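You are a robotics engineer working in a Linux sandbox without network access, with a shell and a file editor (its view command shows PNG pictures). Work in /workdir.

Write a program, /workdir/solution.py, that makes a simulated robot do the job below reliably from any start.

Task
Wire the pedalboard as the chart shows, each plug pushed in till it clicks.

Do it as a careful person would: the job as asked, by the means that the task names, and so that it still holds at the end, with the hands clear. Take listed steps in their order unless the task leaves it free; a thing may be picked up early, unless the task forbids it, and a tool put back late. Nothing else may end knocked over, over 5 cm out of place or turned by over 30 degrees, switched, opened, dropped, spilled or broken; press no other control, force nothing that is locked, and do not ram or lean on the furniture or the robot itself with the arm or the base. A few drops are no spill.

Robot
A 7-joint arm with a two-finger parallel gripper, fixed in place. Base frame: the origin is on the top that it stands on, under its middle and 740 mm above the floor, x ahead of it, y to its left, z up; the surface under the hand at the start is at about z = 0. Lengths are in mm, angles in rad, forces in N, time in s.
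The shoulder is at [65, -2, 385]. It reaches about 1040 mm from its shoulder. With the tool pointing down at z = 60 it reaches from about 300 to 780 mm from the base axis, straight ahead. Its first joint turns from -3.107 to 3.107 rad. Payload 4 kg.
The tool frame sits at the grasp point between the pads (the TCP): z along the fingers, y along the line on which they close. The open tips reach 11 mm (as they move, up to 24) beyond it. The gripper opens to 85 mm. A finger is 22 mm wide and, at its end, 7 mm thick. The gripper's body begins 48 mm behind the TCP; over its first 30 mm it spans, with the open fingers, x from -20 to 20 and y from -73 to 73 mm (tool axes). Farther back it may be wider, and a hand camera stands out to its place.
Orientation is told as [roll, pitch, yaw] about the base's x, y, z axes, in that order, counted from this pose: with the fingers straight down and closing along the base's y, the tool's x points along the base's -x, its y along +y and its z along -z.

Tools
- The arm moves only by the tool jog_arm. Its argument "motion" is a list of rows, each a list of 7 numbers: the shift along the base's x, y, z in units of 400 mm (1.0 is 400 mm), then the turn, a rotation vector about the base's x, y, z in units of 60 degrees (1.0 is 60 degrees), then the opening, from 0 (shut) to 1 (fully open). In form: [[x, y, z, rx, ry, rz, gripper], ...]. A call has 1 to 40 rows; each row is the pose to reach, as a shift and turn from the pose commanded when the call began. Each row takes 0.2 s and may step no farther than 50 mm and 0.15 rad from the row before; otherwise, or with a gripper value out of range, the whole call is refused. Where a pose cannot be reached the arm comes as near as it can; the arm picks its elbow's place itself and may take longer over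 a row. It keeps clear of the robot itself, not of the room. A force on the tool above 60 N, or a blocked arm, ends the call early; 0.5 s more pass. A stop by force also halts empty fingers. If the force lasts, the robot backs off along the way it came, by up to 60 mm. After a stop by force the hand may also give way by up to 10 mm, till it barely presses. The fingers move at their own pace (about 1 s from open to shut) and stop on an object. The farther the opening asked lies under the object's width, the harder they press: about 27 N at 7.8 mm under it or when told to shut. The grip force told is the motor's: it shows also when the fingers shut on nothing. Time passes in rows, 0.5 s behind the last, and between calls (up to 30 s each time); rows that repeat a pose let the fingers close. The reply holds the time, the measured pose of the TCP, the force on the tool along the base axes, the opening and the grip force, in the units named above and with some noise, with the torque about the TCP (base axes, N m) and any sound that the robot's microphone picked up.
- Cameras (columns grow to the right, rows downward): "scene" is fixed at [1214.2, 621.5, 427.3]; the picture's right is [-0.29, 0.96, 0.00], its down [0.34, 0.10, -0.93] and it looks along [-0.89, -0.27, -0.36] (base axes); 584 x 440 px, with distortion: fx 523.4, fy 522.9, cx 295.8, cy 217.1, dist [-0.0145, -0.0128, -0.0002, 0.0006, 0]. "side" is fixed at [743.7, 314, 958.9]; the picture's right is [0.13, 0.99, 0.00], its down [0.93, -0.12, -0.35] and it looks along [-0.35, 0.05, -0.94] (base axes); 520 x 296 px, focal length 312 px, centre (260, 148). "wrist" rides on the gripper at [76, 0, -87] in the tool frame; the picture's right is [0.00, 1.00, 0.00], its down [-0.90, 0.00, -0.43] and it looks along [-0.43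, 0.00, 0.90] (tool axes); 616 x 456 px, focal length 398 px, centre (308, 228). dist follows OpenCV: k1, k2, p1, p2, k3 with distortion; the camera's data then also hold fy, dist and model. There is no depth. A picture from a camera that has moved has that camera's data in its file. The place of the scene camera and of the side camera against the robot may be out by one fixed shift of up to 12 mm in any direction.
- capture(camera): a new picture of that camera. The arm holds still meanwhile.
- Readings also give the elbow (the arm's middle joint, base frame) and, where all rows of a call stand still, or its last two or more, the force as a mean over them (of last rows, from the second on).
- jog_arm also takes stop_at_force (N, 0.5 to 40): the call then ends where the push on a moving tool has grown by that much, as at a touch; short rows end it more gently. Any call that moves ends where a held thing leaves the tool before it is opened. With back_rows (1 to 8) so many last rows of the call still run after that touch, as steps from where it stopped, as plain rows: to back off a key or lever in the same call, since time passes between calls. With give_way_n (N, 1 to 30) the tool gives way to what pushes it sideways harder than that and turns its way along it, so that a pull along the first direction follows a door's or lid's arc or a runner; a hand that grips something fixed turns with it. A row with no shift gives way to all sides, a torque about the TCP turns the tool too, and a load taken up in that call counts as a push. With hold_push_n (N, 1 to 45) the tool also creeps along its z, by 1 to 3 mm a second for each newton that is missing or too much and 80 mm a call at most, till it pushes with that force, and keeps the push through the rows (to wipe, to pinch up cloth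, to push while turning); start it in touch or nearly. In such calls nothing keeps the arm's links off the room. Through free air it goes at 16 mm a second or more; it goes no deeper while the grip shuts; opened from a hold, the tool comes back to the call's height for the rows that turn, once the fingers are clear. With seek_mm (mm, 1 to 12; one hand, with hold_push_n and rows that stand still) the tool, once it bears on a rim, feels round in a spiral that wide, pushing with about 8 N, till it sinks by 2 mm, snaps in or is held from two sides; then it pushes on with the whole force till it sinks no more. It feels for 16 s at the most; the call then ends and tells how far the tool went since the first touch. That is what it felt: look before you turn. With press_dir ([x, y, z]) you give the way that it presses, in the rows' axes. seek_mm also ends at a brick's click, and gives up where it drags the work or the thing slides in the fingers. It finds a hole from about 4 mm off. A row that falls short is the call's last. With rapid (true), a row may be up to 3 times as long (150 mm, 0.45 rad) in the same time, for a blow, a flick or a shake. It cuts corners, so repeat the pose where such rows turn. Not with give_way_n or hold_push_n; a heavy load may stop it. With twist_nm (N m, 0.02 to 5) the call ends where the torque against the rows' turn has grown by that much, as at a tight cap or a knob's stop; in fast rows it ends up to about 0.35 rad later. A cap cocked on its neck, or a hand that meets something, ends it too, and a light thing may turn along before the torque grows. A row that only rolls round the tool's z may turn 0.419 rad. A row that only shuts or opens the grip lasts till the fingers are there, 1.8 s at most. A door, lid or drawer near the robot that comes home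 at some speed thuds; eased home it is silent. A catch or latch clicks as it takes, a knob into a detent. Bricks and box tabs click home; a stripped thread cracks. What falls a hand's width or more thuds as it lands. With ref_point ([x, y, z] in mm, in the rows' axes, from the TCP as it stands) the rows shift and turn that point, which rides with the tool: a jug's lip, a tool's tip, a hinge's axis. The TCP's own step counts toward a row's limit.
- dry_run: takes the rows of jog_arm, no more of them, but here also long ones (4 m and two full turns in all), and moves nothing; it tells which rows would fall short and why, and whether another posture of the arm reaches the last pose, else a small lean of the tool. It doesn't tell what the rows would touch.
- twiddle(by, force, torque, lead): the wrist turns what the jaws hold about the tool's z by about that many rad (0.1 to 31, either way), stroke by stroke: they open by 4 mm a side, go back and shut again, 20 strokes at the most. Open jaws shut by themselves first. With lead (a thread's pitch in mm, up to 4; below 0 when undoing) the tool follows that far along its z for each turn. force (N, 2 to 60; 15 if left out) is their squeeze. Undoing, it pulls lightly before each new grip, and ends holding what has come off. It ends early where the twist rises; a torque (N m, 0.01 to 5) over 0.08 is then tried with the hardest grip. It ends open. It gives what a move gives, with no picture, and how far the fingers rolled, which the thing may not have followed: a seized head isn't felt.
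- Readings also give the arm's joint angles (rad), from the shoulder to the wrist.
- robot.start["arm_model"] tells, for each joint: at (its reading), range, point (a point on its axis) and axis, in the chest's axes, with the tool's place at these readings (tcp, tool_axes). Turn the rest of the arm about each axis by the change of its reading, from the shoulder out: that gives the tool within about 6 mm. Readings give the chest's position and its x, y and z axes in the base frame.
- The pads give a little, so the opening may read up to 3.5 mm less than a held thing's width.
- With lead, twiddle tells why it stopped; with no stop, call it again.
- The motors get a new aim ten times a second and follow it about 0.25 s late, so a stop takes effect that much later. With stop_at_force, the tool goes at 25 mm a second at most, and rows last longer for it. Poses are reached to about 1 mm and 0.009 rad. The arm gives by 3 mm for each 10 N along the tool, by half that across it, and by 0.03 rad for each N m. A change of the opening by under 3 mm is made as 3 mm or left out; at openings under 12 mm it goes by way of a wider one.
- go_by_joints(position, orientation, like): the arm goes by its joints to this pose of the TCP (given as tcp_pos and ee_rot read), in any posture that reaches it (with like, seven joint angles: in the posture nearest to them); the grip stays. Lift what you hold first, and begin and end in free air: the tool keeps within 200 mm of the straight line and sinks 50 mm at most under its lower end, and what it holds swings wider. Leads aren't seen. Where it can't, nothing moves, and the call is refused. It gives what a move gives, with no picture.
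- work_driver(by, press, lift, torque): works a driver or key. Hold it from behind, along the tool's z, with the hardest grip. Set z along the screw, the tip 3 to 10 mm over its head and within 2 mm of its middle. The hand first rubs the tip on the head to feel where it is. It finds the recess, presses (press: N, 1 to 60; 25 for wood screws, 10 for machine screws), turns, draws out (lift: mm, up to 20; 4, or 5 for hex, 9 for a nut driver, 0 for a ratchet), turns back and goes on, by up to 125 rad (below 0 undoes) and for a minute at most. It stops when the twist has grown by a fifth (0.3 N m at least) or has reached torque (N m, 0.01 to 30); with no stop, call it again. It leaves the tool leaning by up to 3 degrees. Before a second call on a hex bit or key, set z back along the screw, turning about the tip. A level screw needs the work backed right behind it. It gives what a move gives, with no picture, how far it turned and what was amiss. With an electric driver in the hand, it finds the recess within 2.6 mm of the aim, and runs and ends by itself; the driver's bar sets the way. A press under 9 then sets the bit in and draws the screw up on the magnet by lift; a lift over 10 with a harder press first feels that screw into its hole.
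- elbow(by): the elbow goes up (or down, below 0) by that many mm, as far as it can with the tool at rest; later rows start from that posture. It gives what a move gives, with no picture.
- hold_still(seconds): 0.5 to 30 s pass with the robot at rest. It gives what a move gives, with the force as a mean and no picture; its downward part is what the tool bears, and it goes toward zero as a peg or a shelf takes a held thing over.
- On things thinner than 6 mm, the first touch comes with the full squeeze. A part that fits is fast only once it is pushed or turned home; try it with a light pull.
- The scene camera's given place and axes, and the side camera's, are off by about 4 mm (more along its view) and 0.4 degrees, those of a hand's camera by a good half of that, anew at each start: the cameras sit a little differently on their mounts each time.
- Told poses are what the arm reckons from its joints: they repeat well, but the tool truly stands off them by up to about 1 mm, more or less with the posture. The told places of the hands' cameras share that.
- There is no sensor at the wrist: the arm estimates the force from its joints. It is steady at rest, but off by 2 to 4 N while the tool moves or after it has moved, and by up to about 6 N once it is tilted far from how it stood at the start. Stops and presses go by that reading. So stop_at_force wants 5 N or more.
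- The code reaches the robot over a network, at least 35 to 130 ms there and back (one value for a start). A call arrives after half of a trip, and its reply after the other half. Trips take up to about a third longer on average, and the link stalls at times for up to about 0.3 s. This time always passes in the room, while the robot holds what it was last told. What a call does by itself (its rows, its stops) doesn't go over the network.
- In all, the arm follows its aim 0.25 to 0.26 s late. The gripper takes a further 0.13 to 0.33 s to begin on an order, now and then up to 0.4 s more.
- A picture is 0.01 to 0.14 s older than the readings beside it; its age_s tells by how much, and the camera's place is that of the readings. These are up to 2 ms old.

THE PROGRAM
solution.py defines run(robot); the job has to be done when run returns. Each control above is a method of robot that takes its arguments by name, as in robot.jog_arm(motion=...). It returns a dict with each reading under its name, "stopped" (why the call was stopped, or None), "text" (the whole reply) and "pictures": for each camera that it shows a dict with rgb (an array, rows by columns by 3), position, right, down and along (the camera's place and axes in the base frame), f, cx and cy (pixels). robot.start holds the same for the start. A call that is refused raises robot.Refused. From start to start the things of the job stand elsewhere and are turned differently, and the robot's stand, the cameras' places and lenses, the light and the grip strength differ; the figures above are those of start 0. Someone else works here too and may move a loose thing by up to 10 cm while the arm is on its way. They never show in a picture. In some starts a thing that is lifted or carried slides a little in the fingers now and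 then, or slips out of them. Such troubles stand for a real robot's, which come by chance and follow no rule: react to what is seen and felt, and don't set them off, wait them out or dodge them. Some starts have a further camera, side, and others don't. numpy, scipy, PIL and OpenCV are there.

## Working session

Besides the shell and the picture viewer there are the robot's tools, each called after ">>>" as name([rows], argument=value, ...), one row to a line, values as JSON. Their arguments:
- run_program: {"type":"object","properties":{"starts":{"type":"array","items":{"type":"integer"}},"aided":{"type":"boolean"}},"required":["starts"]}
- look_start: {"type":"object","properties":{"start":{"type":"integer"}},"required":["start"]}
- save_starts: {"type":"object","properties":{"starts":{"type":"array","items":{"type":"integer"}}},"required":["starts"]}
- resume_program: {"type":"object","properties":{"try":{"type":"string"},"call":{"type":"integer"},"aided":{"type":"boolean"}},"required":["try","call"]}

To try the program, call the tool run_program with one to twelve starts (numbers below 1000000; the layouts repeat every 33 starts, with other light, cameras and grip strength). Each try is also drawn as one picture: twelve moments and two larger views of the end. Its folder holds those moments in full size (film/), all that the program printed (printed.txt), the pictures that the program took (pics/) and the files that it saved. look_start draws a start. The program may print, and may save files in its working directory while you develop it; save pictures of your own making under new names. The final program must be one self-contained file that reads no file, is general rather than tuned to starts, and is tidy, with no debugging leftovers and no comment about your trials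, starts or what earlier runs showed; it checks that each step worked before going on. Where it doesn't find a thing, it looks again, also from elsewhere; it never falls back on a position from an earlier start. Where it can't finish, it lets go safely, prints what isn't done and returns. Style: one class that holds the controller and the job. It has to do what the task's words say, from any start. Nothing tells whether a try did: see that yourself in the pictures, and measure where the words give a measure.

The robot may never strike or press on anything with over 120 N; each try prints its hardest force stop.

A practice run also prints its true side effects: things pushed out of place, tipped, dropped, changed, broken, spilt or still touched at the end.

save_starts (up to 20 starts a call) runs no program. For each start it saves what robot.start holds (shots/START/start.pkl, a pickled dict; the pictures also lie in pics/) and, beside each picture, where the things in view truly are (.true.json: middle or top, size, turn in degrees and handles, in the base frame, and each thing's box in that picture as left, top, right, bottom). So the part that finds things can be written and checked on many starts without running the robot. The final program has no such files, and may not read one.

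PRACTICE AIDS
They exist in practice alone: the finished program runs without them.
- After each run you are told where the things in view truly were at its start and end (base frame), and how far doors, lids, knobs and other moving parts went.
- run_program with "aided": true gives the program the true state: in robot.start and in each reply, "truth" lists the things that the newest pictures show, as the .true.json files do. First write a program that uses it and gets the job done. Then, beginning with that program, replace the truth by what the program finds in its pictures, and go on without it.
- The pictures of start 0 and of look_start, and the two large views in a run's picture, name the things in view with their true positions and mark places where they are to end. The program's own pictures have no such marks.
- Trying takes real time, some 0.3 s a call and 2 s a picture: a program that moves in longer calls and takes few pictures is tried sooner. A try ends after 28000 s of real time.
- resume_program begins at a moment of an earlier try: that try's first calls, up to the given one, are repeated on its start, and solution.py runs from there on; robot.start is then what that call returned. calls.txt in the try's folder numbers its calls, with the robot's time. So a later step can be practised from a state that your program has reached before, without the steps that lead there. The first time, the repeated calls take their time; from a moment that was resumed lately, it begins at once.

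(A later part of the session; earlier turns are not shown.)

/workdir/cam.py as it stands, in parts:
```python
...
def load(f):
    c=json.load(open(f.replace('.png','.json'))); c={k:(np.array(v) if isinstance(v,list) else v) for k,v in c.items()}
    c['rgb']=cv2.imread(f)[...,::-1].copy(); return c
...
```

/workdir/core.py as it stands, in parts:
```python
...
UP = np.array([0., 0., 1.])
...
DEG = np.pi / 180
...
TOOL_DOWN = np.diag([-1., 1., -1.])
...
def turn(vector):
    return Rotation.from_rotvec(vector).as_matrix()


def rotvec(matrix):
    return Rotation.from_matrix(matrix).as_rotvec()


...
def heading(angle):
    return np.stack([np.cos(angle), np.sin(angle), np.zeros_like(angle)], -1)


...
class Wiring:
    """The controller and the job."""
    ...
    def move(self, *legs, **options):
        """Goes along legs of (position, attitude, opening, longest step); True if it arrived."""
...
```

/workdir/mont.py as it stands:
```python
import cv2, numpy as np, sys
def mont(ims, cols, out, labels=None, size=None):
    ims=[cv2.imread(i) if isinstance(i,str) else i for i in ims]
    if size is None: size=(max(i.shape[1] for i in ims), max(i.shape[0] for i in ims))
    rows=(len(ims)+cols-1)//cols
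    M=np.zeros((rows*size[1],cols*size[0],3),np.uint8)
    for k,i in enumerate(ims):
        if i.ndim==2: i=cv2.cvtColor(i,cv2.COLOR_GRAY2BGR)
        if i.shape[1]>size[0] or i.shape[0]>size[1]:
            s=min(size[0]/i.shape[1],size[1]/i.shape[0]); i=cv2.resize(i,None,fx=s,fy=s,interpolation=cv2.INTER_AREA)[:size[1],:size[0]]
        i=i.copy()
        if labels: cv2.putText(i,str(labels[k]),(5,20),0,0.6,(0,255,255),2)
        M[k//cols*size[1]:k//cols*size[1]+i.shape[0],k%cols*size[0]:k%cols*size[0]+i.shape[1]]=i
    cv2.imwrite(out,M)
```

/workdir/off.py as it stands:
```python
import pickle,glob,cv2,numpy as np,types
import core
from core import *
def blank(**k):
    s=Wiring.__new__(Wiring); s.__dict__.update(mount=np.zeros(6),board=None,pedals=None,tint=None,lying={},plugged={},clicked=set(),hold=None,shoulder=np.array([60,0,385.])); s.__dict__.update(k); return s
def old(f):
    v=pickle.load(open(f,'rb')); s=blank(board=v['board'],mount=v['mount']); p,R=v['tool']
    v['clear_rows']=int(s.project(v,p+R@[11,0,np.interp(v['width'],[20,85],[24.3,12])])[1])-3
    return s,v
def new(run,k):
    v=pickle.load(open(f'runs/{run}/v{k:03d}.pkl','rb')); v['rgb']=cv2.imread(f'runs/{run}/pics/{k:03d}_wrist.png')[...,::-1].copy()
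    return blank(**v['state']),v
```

```bash
cd /workdir && grep -n "LOOK" runs/013_start27/log.txt | tail -9 | cut -c1-60; python - <<'E'
from mont import *
import glob
a=['runs/013_start0/pics/%03d_wrist.png'%k for k in (194,203,218)]
b=sorted(glob.glob('runs/013_start27/pics/*_wrist.png'))
print(b[-9:])
mont(a+[b[-8],b[-6],b[-5]],3,'v/a.png')
E
```

```text
265:   LOOK#183 overview y(-185,-19,44;90) r(-154,-130,7;162
268:   LOOK#185 overview y(-186,-19,44;90) r(-154,-130,7;162
271:   LOOK#187 locate 
280:   LOOK#194 insert 
295:   LOOK#206 overview y(-187,-5,44;88) r(-142,-11,44;88) 
298:   LOOK#208 front_view 
302:   LOOK#210 front_view 
306:   LOOK#212 front_view 
310:   LOOK#214 front_view 
['runs/013_start27/pics/217_wrist.png', 'runs/013_start27/pics/219_wrist.png', 'runs/013_start27/pics/221_wrist.png', 'runs/013_start27/pics/229_wrist.png', 'runs/013_start27/pics/241_wrist.png', 'runs/013_start27/pics/243_wrist.png', 'runs/013_start27/pics/245_wrist.png', 'runs/013_start27/pics/248_wrist.png', 'runs/013_start27/pics/250_wrist.png'][ WARN:0@0.015] global loadsave.cpp:275 findDecoder imread_('runs/013_start0/pics/194_wrist.png'): can't open/read file: check file path/integrity
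[ WARN:0@0.015] global loadsave.cpp:275 findDecoder imread_('runs/013_start0/pics/203_wrist.png'): can't open/read file: check file path/integrity
[ WARN:0@0.015] global loadsave.cpp:275 findDecoder imread_('runs/013_start0/pics/218_wrist.png'): can't open/read file: check file path/integrity
Traceback (most recent call last):
  File "<stdin>", line 6, in <module>
  File "/workdir/mont.py", line 4, in mont
    if size is None: size=(max(i.shape[1] for i in ims), max(i.shape[0] for i in ims))
                           ~~~^^^^^^^^^^^^^^^^^^^^^^^^^
  File "/workdir/mont.py", line 4, in <genexpr>
    if size is None: size=(max(i.shape[1] for i in ims), max(i.shape[0] for i in ims))
                               ^^^^^^^
AttributeError: 'NoneType' object has no attribute 'shape'
```

View /workdir/v/a.png

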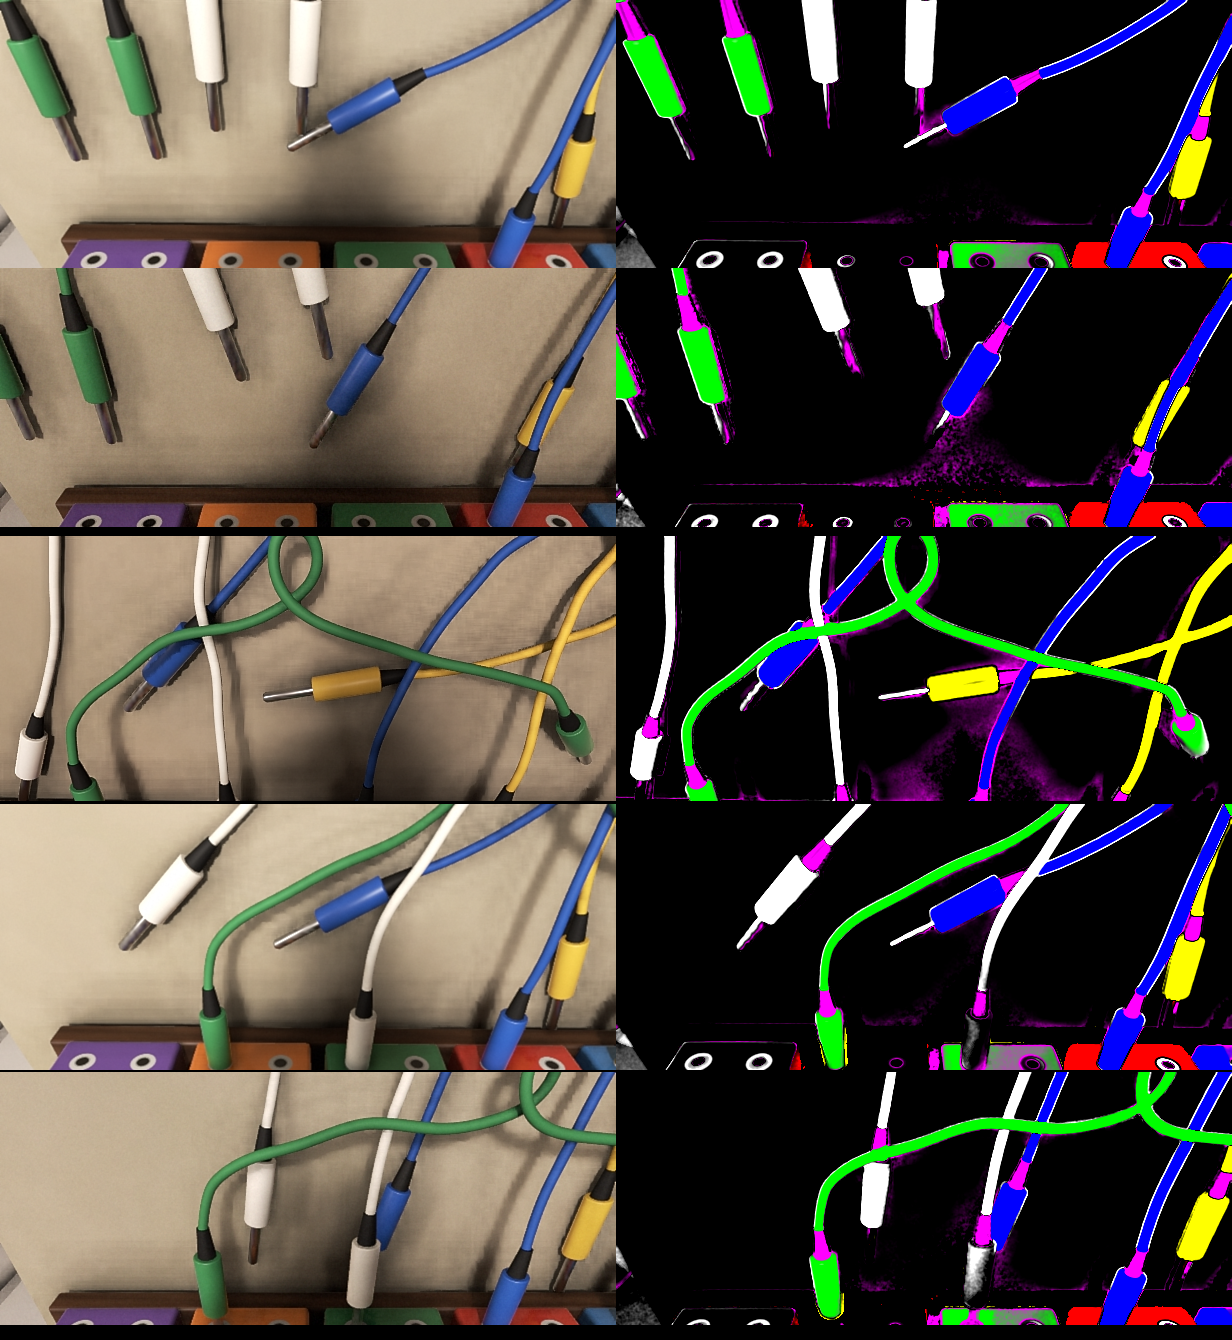

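```bash
cd /workdir && python - <<'E'
s=open('off.py').read()
s=s[:s.index('def new')]+'''def pic(run,k):
    ks=sorted(int(f[-7:-4]) for f in glob.glob(f'runs/{run}/v[0-9][0-9][0-9].pkl')); ps=sorted(glob.glob(f'runs/{run}/pics/*_wrist.png'),key=lambda f:int(f.split('/')[-1].split('_')[0]))
    return ps[len(ps)-len(ks)+ks.index(k)]
def looks(run): return sorted(int(f[-7:-4]) for f in glob.glob(f'runs/{run}/v[0-9][0-9][0-9].pkl'))
def new(run,k):
    v=pickle.load(open(f'runs/{run}/v{k:03d}.pkl','rb')); v['rgb']=cv2.imread(pic(run,k))[...,::-1].copy()
    return blank(**v['state']),v
'''
open('off.py','w').write(s)
E
cat > sh.py <<'E'
# usage: sh.py run:k,k,k run:k ...   [cols]
import sys,os
from off import *
from mont import mont
ims=[];lab=[];cols=3;full=False
for a in sys.argv[1:]:
    if a=='full': full=True; continue
    if ':' not in a: cols=int(a); continue
    r,ks=a.split(':')
    for k in ks.split(','):
        im=cv2.imread(pic(r,int(k))); ims.append(im if full else im[:330]); lab.append(r[-9:]+' #'+k)
if os.path.exists('v/a.png'): os.remove('v/a.png')
mont(ims,cols,'v/a.png',lab)
E
python sh.py 013_start0:194,203,218 013_start27:185,194,206; ls runs/013_start0/pics/*wrist.png | wc -l; ls runs/013_start0/v*.pkl | wc -l; tail -5 runs/013_start0/calls.txt; head -12 runs/013_start0/calls.txt | cut -c1-150
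```

```text
44
43
222 369.6 s capture
223 371.2 s jog_arm
224 371.3 s capture
225 373.4 s jog_arm
226 373.5 s capture
1 5.6 s jog_arm
2 7.8 s jog_arm
3 9.6 s jog_arm
4 9.6 s capture
5 12.0 s jog_arm
6 12.1 s capture
7 14.6 s jog_arm
8 14.7 s capture
9 16.8 s jog_arm
10 16.8 s capture
11 19.2 s jog_arm
12 19.3 s capture
```

View /workdir/v/a.png

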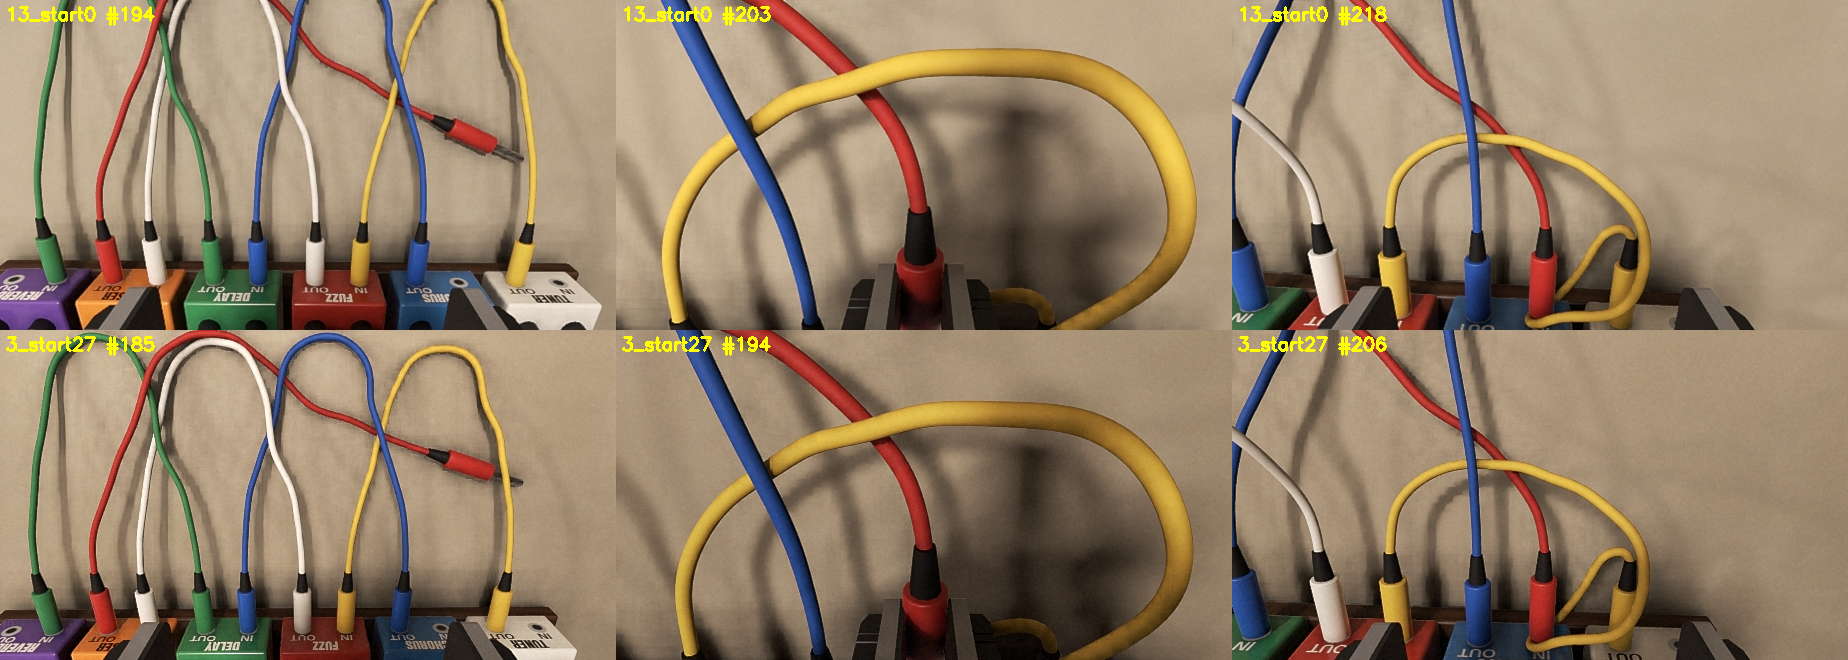

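```bash
cd /workdir && cat > pp.py <<'E'
import re,sys,glob
for r in sys.argv[1:]:
  for f in sorted(glob.glob(f'runs/{r}/log.txt')):
    L=open(f).read().split('\n'); cur=[]; n0=None; print(f)
    for i,l in enumerate(L):
        m=re.search(r'jog#\d+ \d+ (\S*) at \[([^\]]*)\] err \[([^\]]*)\] \S+ F \[([^\]]*)\]',l)
        if m:
            at,er,F=[[float(x) for x in g.split()] for g in m.groups()[1:]]
            if m.group(1).startswith('give'): cur.append((at[1]-n0,-er[1],-F[1],'*' if 'snap' in L[i-1] else ''))
            else: n0=at[1]
        m=re.search(r'PUSH from (\d+)',l)
        if m: d=int(m.group(1)); print('  ',' '.join(f'{d+a:.0f}/{e:.0f}/{F:.0f}{s}' for a,e,F,s in cur)); cur=[]
E
python pp.py 013_start0 013_start3 013_start14; grep -n -B6 -A6 "CARRY FAILED" runs/013_start3/log.txt | sed -E 's/ J \[[^]]*\]//' | cut -c1-200;  grep -n -B12 -A3 "LAY None" runs/013_start14/log.txt | sed -E 's/ J \[[^]]*\]//' | cut -c1-200
```

```text
runs/013_start0/log.txt
   30/6/10*
   25/10/14 27/10/13 30/11/14*
   28/8/12 30/8/12*
   26/11/12 29/11/12 30/12/14*
   30/6/9*
   27/9/10 29/10/10*
   27/9/10 29/9/10*
   20/18/17 22/18/17 26/17/17 29/16/15*
   28/8/8 30/8/8*
   25/12/19 26/14/22 27/16/24 30/15/23 32/15/23 34/15/23 46/6/12
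runs/013_start3/log.txt
   30/7/14*
   30/6/11*
   28/7/14 31/7/15*
   27/9/13 29/9/14*
   28/7/10 31/7/11*
   29/7/10*
   27/8/11 30/8/12*
   28/9/10*
   28/7/10 30/7/9*
   29/7/14*
runs/013_start14/log.txt
   30/5/12 32/6/13 35/6/13*
   29/7/11 30/8/13 32/9/14*
   26/9/14 28/9/14 31/8/14*
   27/10/14 28/10/15 31/10/14*
   22/12/17 29/8/12 31/9/13 32/10/15*
   24/11/14 26/12/14 29/11/13*
   27/8/12 27/10/13 30/10/13*
   27/9/10 29/9/10*
   21/14/14 26/12/13 28/13/13 31/13/13*
   29/7/14 30/8/15 32/8/15*
37-    jog#22 2  at [-216.4 -110.1   93.8] err [ 0.1  0.4 -0.3] 0.2 F [ 0.7 -0.7 -0.3] w 23.6 
38-    jog#23 18 stop=8 at [-214.2  -99.2   27.3] err [ 0.  -0.3  0.2] 0.2 F [0.5 0.5 0.5] w 23.6 
39-    jog#24 1  at [-214.3  -98.3   26. ] err [-0.1  0.5 -0.1] 0.3 F [0.1 0.4 0.4] w 23.6 
40-    jog#25 1  at [-214.4  -98.2   25.9] err [-0.2  0.6 -0.2] 0.3 F [-0.   0.4  0.4] w 14.4 
41-[37] LAY [-257.  -90.]
42-    jog#26 12 stop=11 at [-256.2  -95.8   50.1] err [-0.2  0.3  7.3] 0.2 F [ 0.4 -0.2 -1.2] w 14.4 
43:[41] CARRY FAILED
44-    jog#27 7 stop=7 at [-256.   -95.7   50.2] err [ 0.2  0.1 22.4] 0.2 F [ 0.3 -0.3 -1.3] w 14.4 
45-    jog#28 1  at [-256.   -95.7   50.2] err [0. 0. 1.] 0.2 F [ 0.4 -0.3 -1. ] w 21.6 
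46-    jog#29 10 stop=9 at [-251.8 -109.6  123.1] err [ 0.4 -0.   1.1] 0.2 F [ 0.8 -0.8 -0.2] w 21.6 
47-    jog#30 3  at [-177.4 -104.4  234. ] err [-0.4 -0.4  1. ] 0.2 F [-0.   0.7 -0.1] w 85.2 
48-   LOOK#31 overview r(-253,-90,7;90) r(-165,-101,7;79) y(-104,-79,7;102) y(-59,-73,7;100) b(-7,-83,7;86) b(41,-84,7;82) w(100,-86,7;85) w(148,-89,7;85) g(219,-93,7;89) g(267,-93,7;89)
49-   board [0, 1, 2, 3, 4, 5, 6, 7] [-0.25  0.18  0.01] 
276-   LOOK#196 locate 
277-[325] LOCATE green [274. -96.   7.  37.] err [-0.4 -0.3  0. ] -2
278-[325] PLAN (-3, 0, 0) cost 1.6 open 23 lean 10 roll -17 firm
279-    jog#197 7  at [233.4 -81.5 123.4] err [0.2 1.1 1.4] 0.7 F [-0.1 -0.1  1.6] w 22.7 
280-    jog#198 2  at [241.  -85.9  96.8] err [-0.5 -0.  -0.3] 0.4 F [0.8 1.  0.3] w 22.7 
281-    jog#199 18 stop=8 at [262.7 -94.7  31.6] err [-0.5 -0.1  0.2] 0.4 F [ 2.1 -0.2  1.5] w 22.7 
282-    jog#200 1  at [263.9 -94.7  29.7] err [-0.   0.2  0.6] 0.5 F [2.  0.2 1.3] w 22.7 
283-    jog#201 1  at [263.7 -94.9  28.4] err [-0.3  0.  -0.7] 0.4 F [1.8 0.1 0.6] w 14.0 
284-    jog#202 18 stop=11 at [185.8 -71.3  65.9] err [-0.   0.3 -0.5] 0.6 F [ 1.1 -1.3 -0.8] w 14.0 
285-   LOOK#203 insert 
286-   board [10] [-0.17 -1.05 -0.12] 
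287-[341] HELD 0.89 [-3.5  1.2 24.4  9.7] moved [-0.4  1.2  1.  -0.7] tiperr [-0.1 -0.3  1. ]
288:[341] LAY None
289-    jog#204 11 stop=7 at [186.2 -79.9  30.8] err [ 0.1  0.1 -0.5] 0.6 F [ 1.1 -0.7 -1.3] w 14.0 
290-    jog#205 1  at [186.8 -80.1  32.5] err [ 0.7 -0.1  1.2] 0.7 F [ 1.3 -0.8  1.9] w 15.7 
291-    jog#206 12 stop=9 at [181.2 -97.  122.3] err [-0.3  0.7  0.3] 0.6 F [ 1.5 -1.8 -0.1] w 22.1 
```

```bash
cd /workdir && sed -n 36,46p runs/013_start3/log.txt | cut -c1-220; cat core.py > solution.py; cat >> solution.py <<'E'

def run(robot):
    np.set_printoptions(suppress=True,linewidth=200,precision=2)
    s=Wiring(robot); s.board=np.array([273.,503.,.784])
    r=robot.dry_run(motion=[[0,0,-22/400,0,0,0,0]]); print({k:v for k,v in r.items() if k!='pictures'})
    r=robot.dry_run(motion=[[0,0,22/400,0,0,0,0]]); print(r['text'][:300])
    r=robot.jog_arm(motion=[[0,0,-10/400,0,0,0,0]]); print({k:v for k,v in r.items() if k in('text','stopped')})
    print(robot.start.get('arm_model'))
E
```

```text
    jog#21 2  at [-217.3 -114.5  122.3] err [0.2 0.9 0.3] 0.3 F [ 0.9 -0.1 -0.5] w 23.6 J [1.2, 0.6, 0.3, 2.4, -1.3, 0.4, -0.6] 
    jog#22 2  at [-216.4 -110.1   93.8] err [ 0.1  0.4 -0.3] 0.2 F [ 0.7 -0.7 -0.3] w 23.6 J [1.1, 0.7, 0.2, 2.4, -1.6, 0.3, -0.3] 
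    jog#23 18 stop=8 at [-214.2  -99.2   27.3] err [ 0.  -0.3  0.2] 0.2 F [0.5 0.5 0.5] w 23.6 J [1.2, 0.9, 0.4, 2.4, -2.1, 0.5, 0.1] 
    jog#24 1  at [-214.3  -98.3   26. ] err [-0.1  0.5 -0.1] 0.3 F [0.1 0.4 0.4] w 23.6 J [1.2, 0.9, 0.4, 2.4, -2.1, 0.5, 0.1] 
    jog#25 1  at [-214.4  -98.2   25.9] err [-0.2  0.6 -0.2] 0.3 F [-0.   0.4  0.4] w 14.4 J [1.2, 0.9, 0.4, 2.4, -2.1, 0.5, 0.1] 
[37] LAY [-257.  -90.]
    jog#26 12 stop=11 at [-256.2  -95.8   50.1] err [-0.2  0.3  7.3] 0.2 F [ 0.4 -0.2 -1.2] w 14.4 J [1.2, 0.9, 0.3, 2.5, -1.9, 0.5, 0.1] 
[41] CARRY FAILED
    jog#27 7 stop=7 at [-256.   -95.7   50.2] err [ 0.2  0.1 22.4] 0.2 F [ 0.3 -0.3 -1.3] w 14.4 J [1.2, 0.9, 0.3, 2.5, -1.9, 0.5, 0.1] 
    jog#28 1  at [-256.   -95.7   50.2] err [0. 0. 1.] 0.2 F [ 0.4 -0.3 -1. ] w 21.6 J [1.2, 0.9, 0.3, 2.5, -1.9, 0.5, 0.1] 
    jog#29 10 stop=9 at [-251.8 -109.6  123.1] err [ 0.4 -0.   1.1] 0.2 F [ 0.8 -0.8 -0.2] w 21.6 J [1.2, 0.6, 0.4, 2.5, -1.2, 0.4, -0.5] 
```

>>> resume_program(try="013_start3", call=26)

```text
start 3: the program ran to its end; ended at 42 s after 3 calls; force stops 0; side effects: pb red lead a is still touched; picture: runs/014_start3/film.png
truly, at the start (base frame, mm): red patch lead middle [278.0, 189.0, 3.0]; red patch plug middle [181.0, 290.0, 7.0], turned 34.0 degrees; red patch plug middle [221.0, 317.0, 7.0], turned 34.0 degrees; yellow patch lead middle [372.0, 319.0, 5.0]; yellow patch plug middle [247.0, 373.0, 7.0], turned 57.0 degrees; yellow patch plug middle [275.0, 410.0, 7.0], turned 55.0 degrees; blue patch lead middle [422.0, 353.0, 4.0]; blue patch plug middle [320.0, 440.0, 7.0], turned 41.0 degrees; blue patch plug middle [355.0, 474.0, 7.0], turned 37.0 degrees; white patch lead middle [503.0, 426.0, 3.0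]; white patch plug middle [398.0, 514.0, 7.0], turned 40.0 degrees; white patch plug middle [435.0, 545.0, 7.0], turned 40.0 degrees; green patch lead middle [598.0, 511.0, 3.0]; green patch plug middle [487.0, 592.0, 7.0], turned 44.0 degrees; green patch plug middle [522.0, 626.0, 7.0], turned 44.0 degrees; pedalboard middle [221.0, 550.0, 43.0], turned 45.0 degrees
truly, at the end (base frame, mm): red patch lead middle [270.0, 182.0, 9.0]; red patch plug middle [147.0, 260.0, 32.0], turned 44.0 degrees; red patch plug middle [221.0, 317.0, 7.0], turned 34.0 degrees; yellow patch lead middle [372.0, 319.0, 5.0]; yellow patch plug middle [247.0, 373.0, 7.0], turned 57.0 degrees; yellow patch plug middle [275.0, 410.0, 7.0], turned 55.0 degrees; blue patch lead middle [422.0, 353.0, 4.0]; blue patch plug middle [320.0, 440.0, 7.0], turned 41.0 degrees; blue patch plug middle [355.0, 474.0, 7.0], turned 37.0 degrees; white patch lead middle [503.0, 426.0, 3.0]; white patch plug middle [398.0, 514.0, 7.0], turned 40.0 degrees; white patch plug middle [435.0, 545.0, 7.0], turned 40.0 degrees; green patch lead middle [598.0, 511.0, 3.0]; green patch plug middle [487.0, 592.0, 7.0], turned 44.0 degrees; green patch plug middle [522.0, 626.0, 7.0], turned 44.0 degrees; pedalboard middle [221.0, 550.0, 43.0], turned 45.0 degrees
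{'stopped': None, 'text': "would fall short: row 1 (row 1: the arm would meet the robot's body; short by 22.0 mm and 0.0 rad; no clear posture reaches the last pose from here; it does with the tool turned by [-0.262, 0.0, 0.052] rad about the base axes)", 'would fall short': "row 1 (row 1: the arm would meet the robot's body; short by 22.0 mm and 0.0 rad; no clear posture reaches the last pose from here; it does with the tool turned by [-0.262, 0.0, 0.052] rad about the base axes)"}
every row is in reach
{'stopped': None, 'text': "time_s: 41.7\ntcp_pos: [156.8, 251.0, 50.2]\nee_rot: [0.053, -0.189, 2.341]\ncontact_force: [0.4, 0.0, -1.2]\nft_torque: [0.06, 0.12, 0.07]\ngrip_width: 14.4\ngrip_force: 41.9\njoint angles: [1.211, 0.862, 0.319, 2.461, -1.876, 0.459, 0.117]\nelbow: [178.0, 297.9, 657.1]\nout of reach, approached as far as the arm can: row 1 (row 1: the arm would meet the robot's body; short by 10.0 mm and 0.0 rad)\njoints allow a turn about the tool's z of: [0.175, -2.618]\nchest position: [0.0, 0.0, 384.8]\nchest axes: [[1.0, 0.0, 0.0], [0.0, 1.0, 0.0], [0.0, 0.0, 1.0]]"}
{'at': [0.86743, 0.35989, -0.10838, 1.5235, 0.03979, 1.26065, 2.16072], 'range': [[-3.05433, 3.05433], [-2.19911, 2.19911], [-3.05433, 3.05433], [0.03491, 2.53073], [-3.05433, 3.05433], [-2.04204, 2.04204], [-3.05433, 3.05433]], 'point': [[60.0, 0.0, -128.3], [64.1, -3.5, 0.0], [116.9, 48.9, 196.9], [159.6, 109.0, 394.1], [264.7, 277.6, 330.6], [320.6, 361.5, 298.3], [320.4, 361.6, 130.8]], 'axis': [[0.0, 0.0, 1.0], [-0.7627, 0.6468, 0.0], [-0.2278, -0.2686, -0.9359], [-0.8237, 0.5657, 0.0381], [-0.5294, -0.7914, 0.3055], [-0.8311, 0.5561, 0.0002], [0.0004, 0.0002, 1.0]], 'slides': [False, False, False, False, False, False, False], 'tcp': [320.3, 361.6, -11.2], 'tool_axes': [[-1.0, -0.0003,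 0.0004], [-0.0003, 1.0, -0.0002], [-0.0004, -0.0002, -1.0]]}
```

```bash
cd /workdir && cat core.py > solution.py; cat >> solution.py <<'E'

def run(robot):
    s=Wiring(robot); s.board=np.array([0.,0.,0.]); s.opening=22
    s.move((s.aim[0]+[60,60,70],s.aim[1],22,30))
    def ok(p,R):
        st,A=s.aim; rows=[[*map(float,(q-st)/400),*map(float,rotvec(R@A.T)/(60*DEG)),.25] for q in (np.r_[p[:2]*400/np.hypot(*p[:2]),150],p+100*UP,p)]
        r=robot.dry_run(motion=rows); t=r.get('would fall short'); return not t,(t or '')
    for lean,z in ((10,26),(3,26),(10,62)):
      print('lean',lean,'z',z)
      for way in (45,90,135,180,210):
        out=[]
        for b in (-15,5,25,45,65):
            R=turn(np.cross(heading(np.array(way*DEG)),UP)*lean*DEG)@turn(UP*way*DEG)@TOOL_DOWN
            lo,hi=180,420; why=''
            for _ in range(5):
                m=(lo+hi)/2; o,t=ok(heading(np.array(b*DEG))*m+z*UP,R)
                if o: hi=m
                else: lo=m; why='B' if 'body' in t else t.split(': ')[1][:8]
            out.append(f'{hi:.0f}{why}')
        print(way,out)
E
```

```text
(no output)
```

>>> resume_program(try="013_start3", call=26)

```text
start 3: the program ran to its end; ended at 58 s after 376 calls; force stops 0; side effects: none; picture: runs/015_start3/film.png
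truly, at the start (base frame, mm): red patch lead middle [278.0, 189.0, 3.0]; red patch plug middle [181.0, 290.0, 7.0], turned 34.0 degrees; red patch plug middle [221.0, 317.0, 7.0], turned 34.0 degrees; yellow patch lead middle [372.0, 319.0, 5.0]; yellow patch plug middle [247.0, 373.0, 7.0], turned 57.0 degrees; yellow patch plug middle [275.0, 410.0, 7.0], turned 55.0 degrees; blue patch lead middle [422.0, 353.0, 4.0]; blue patch plug middle [320.0, 440.0, 7.0], turned 41.0 degrees; blue patch plug middle [355.0, 474.0, 7.0], turned 37.0 degrees; white patch lead middle [503.0, 426.0, 3.0]; white patch plug middle [398.0, 514.0, 7.0], turned 40.0 degrees; white patch plug middle [435.0, 545.0, 7.0], turned 40.0 degrees; green patch lead middle [598.0, 511.0, 3.0]; green patch plug middle [487.0, 592.0, 7.0], turned 44.0 degrees; green patch plug middle [522.0, 626.0, 7.0], turned 44.0 degrees; pedalboard middle [221.0, 550.0, 43.0], turned 45.0 degrees
truly, at the end (base frame, mm): red patch lead middle [273.0, 184.0, 3.0]; red patch plug middle [163.0, 275.0, 7.0], turned 39.0 degrees; red patch plug middle [221.0, 317.0, 7.0], turned 34.0 degrees; yellow patch lead middle [372.0, 319.0, 5.0]; yellow patch plug middle [247.0, 373.0, 7.0], turned 57.0 degrees; yellow patch plug middle [275.0, 410.0, 7.0], turned 55.0 degrees; blue patch lead middle [422.0, 353.0, 4.0]; blue patch plug middle [320.0, 440.0, 7.0], turned 41.0 degrees; blue patch plug middle [355.0, 474.0, 7.0], turned 37.0 degrees; white patch lead middle [503.0, 426.0, 3.0]; white patch plug middle [398.0, 514.0, 7.0], turned 40.0 degrees; white patch plug middle [435.0, 545.0, 7.0], turned 40.0 degrees; green patch lead middle [598.0, 511.0, 3.0]; green patch plug middle [487.0, 592.0, 7.0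], turned 44.0 degrees; green patch plug middle [522.0, 626.0, 7.0], turned 44.0 degrees; pedalboard middle [221.0, 550.0, 43.0], turned 45.0 degrees
lean 10 z 26
45 ['315joint 4 ', '338joint 4 ', '338joint 4 ', '330joint 4 ', '330B']
90 ['270joint 4 ', '300joint 4,', '315joint 4 ', '315joint 4 ', '322B']
135 ['240joint 4 ', '255joint 4 ', '270joint 4 ', '285joint 4 ', '315B']
180 ['240joint 4 ', '240joint 4 ', '240joint 4 ', '240joint 4 ', '300B']
210 ['255joint 4 ', '248joint 4 ', '232joint 4 ', '225joint 4 ', '270B']
lean 3 z 26
45 ['308joint 4 ', '315joint 4,', '308joint 4 ', '292joint 4 ', '278B']
90 ['285joint 4 ', '300joint 4,', '300joint 4 ', '292joint 4 ', '278joint 4,']
135 ['278joint 4 ', '285joint 4 ', '285joint 4 ', '285joint 4,', '308B']
180 ['278joint 4 ', '278joint 4 ', '270joint 4 ', '262joint 4 ', '315B']
210 ['278joint 4 ', '278joint 4 ', '270joint 4 ', '255joint 4 ', '278B']
lean 10 z 62
45 ['315joint 4,', '338joint 4 ', '338joint 4 ', '330joint 4,', '398B']
90 ['270joint 4 ', '300joint 4,', '315joint 4,', '315joint 4,', '308joint 4,']
135 ['240joint 4 ', '255joint 4 ', '270joint 4 ', '285joint 4 ', '300B']
180 ['240joint 4 ', '240joint 4 ', '240joint 4 ', '240joint 4 ', '292B']
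210 ['255joint 4 ', '248joint 4 ', '232joint 4 ', '225joint 4 ', '270B']
```

```bash
cd /workdir && for r in 013_start0 013_start14; do grep -E "LOOK.*insert" runs/$r/log.txt | tr -d '\n' | sed 's/LOOK#//g;s/insert//g'; echo; done; python sh.py full 3 013_start0:21,57,131,184 013_start14:203,99
```

```text
   25     45     65     84     104     122     141     160     182     203  
   55     77     97     102     122     142     163     183     203     219     239     260  Traceback (most recent call last):
  File "/workdir/sh.py", line 11, in <module>
    im=cv2.imread(pic(r,int(k))); ims.append(im if full else im[:330]); lab.append(r[-9:]+' #'+k)
                  ~~~^^^^^^^^^^
  File "/workdir/off.py", line 12, in pic
    return ps[len(ps)-len(ks)+ks.index(k)]
                              ~~~~~~~~^^^
ValueError: 21 is not in list
```

```bash
cd /workdir && python sh.py full 3 013_start0:25,104,160,182 013_start14:203,102
```

```text
(no output)
```

View /workdir/v/a.png

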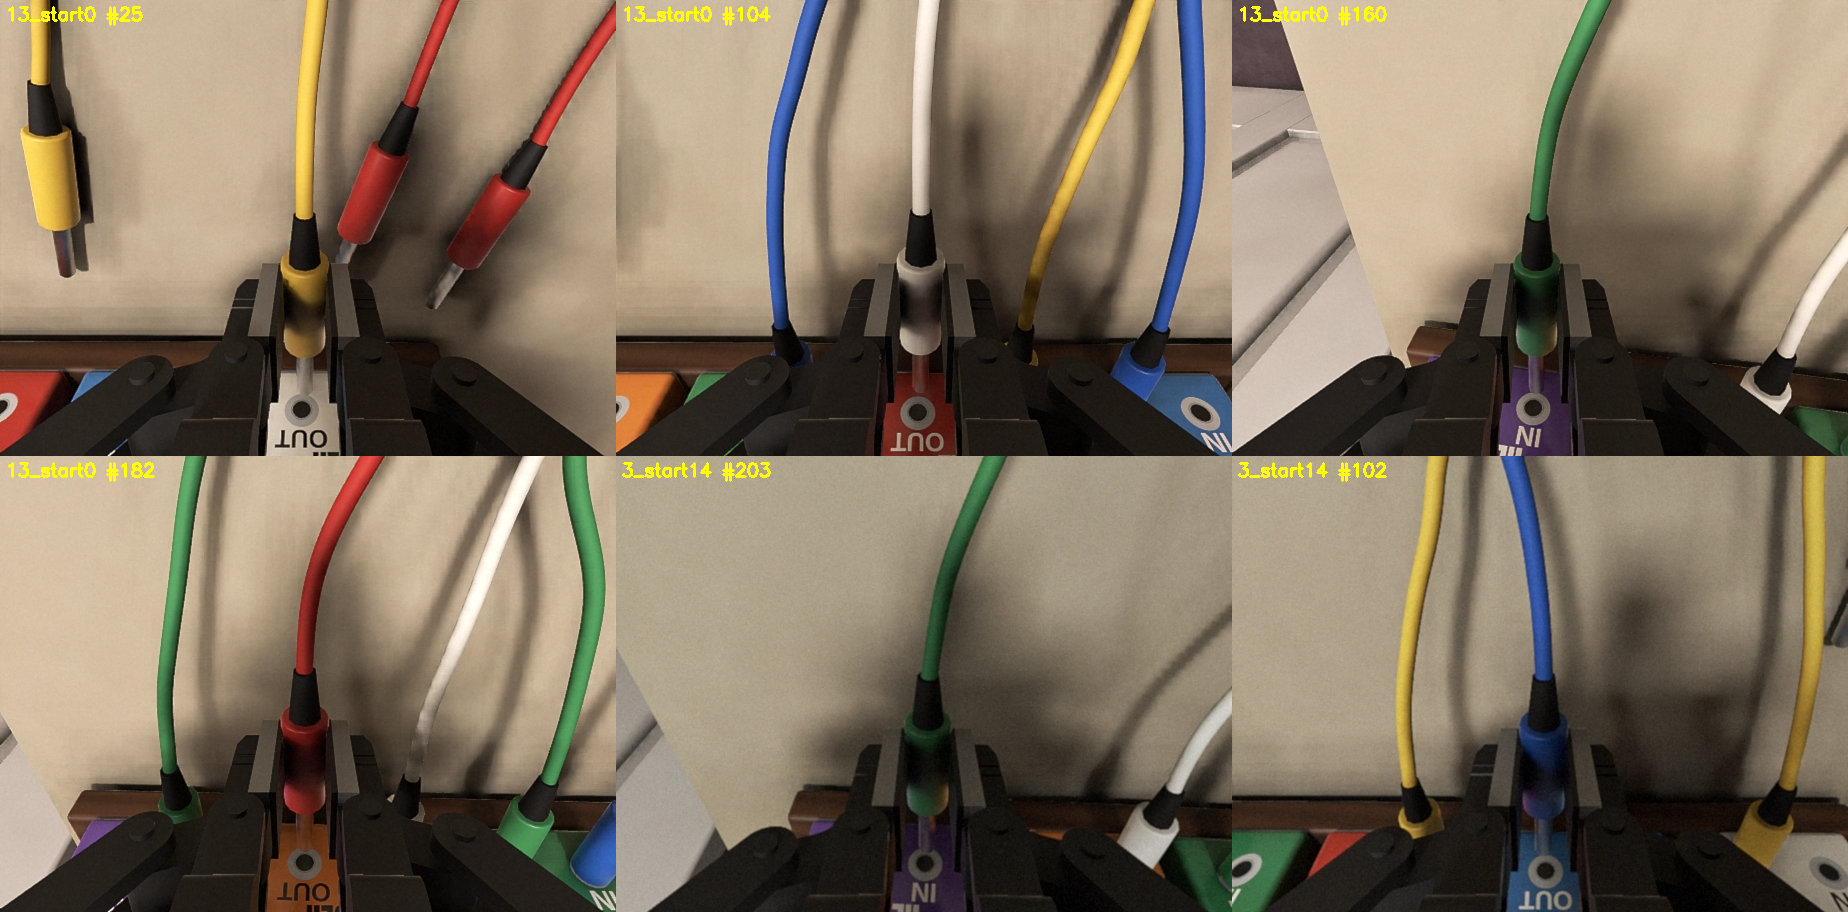

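```bash
cd /workdir && python sh.py full 2 013_start0:203 013_start27:194
```

```text
(no output)
```

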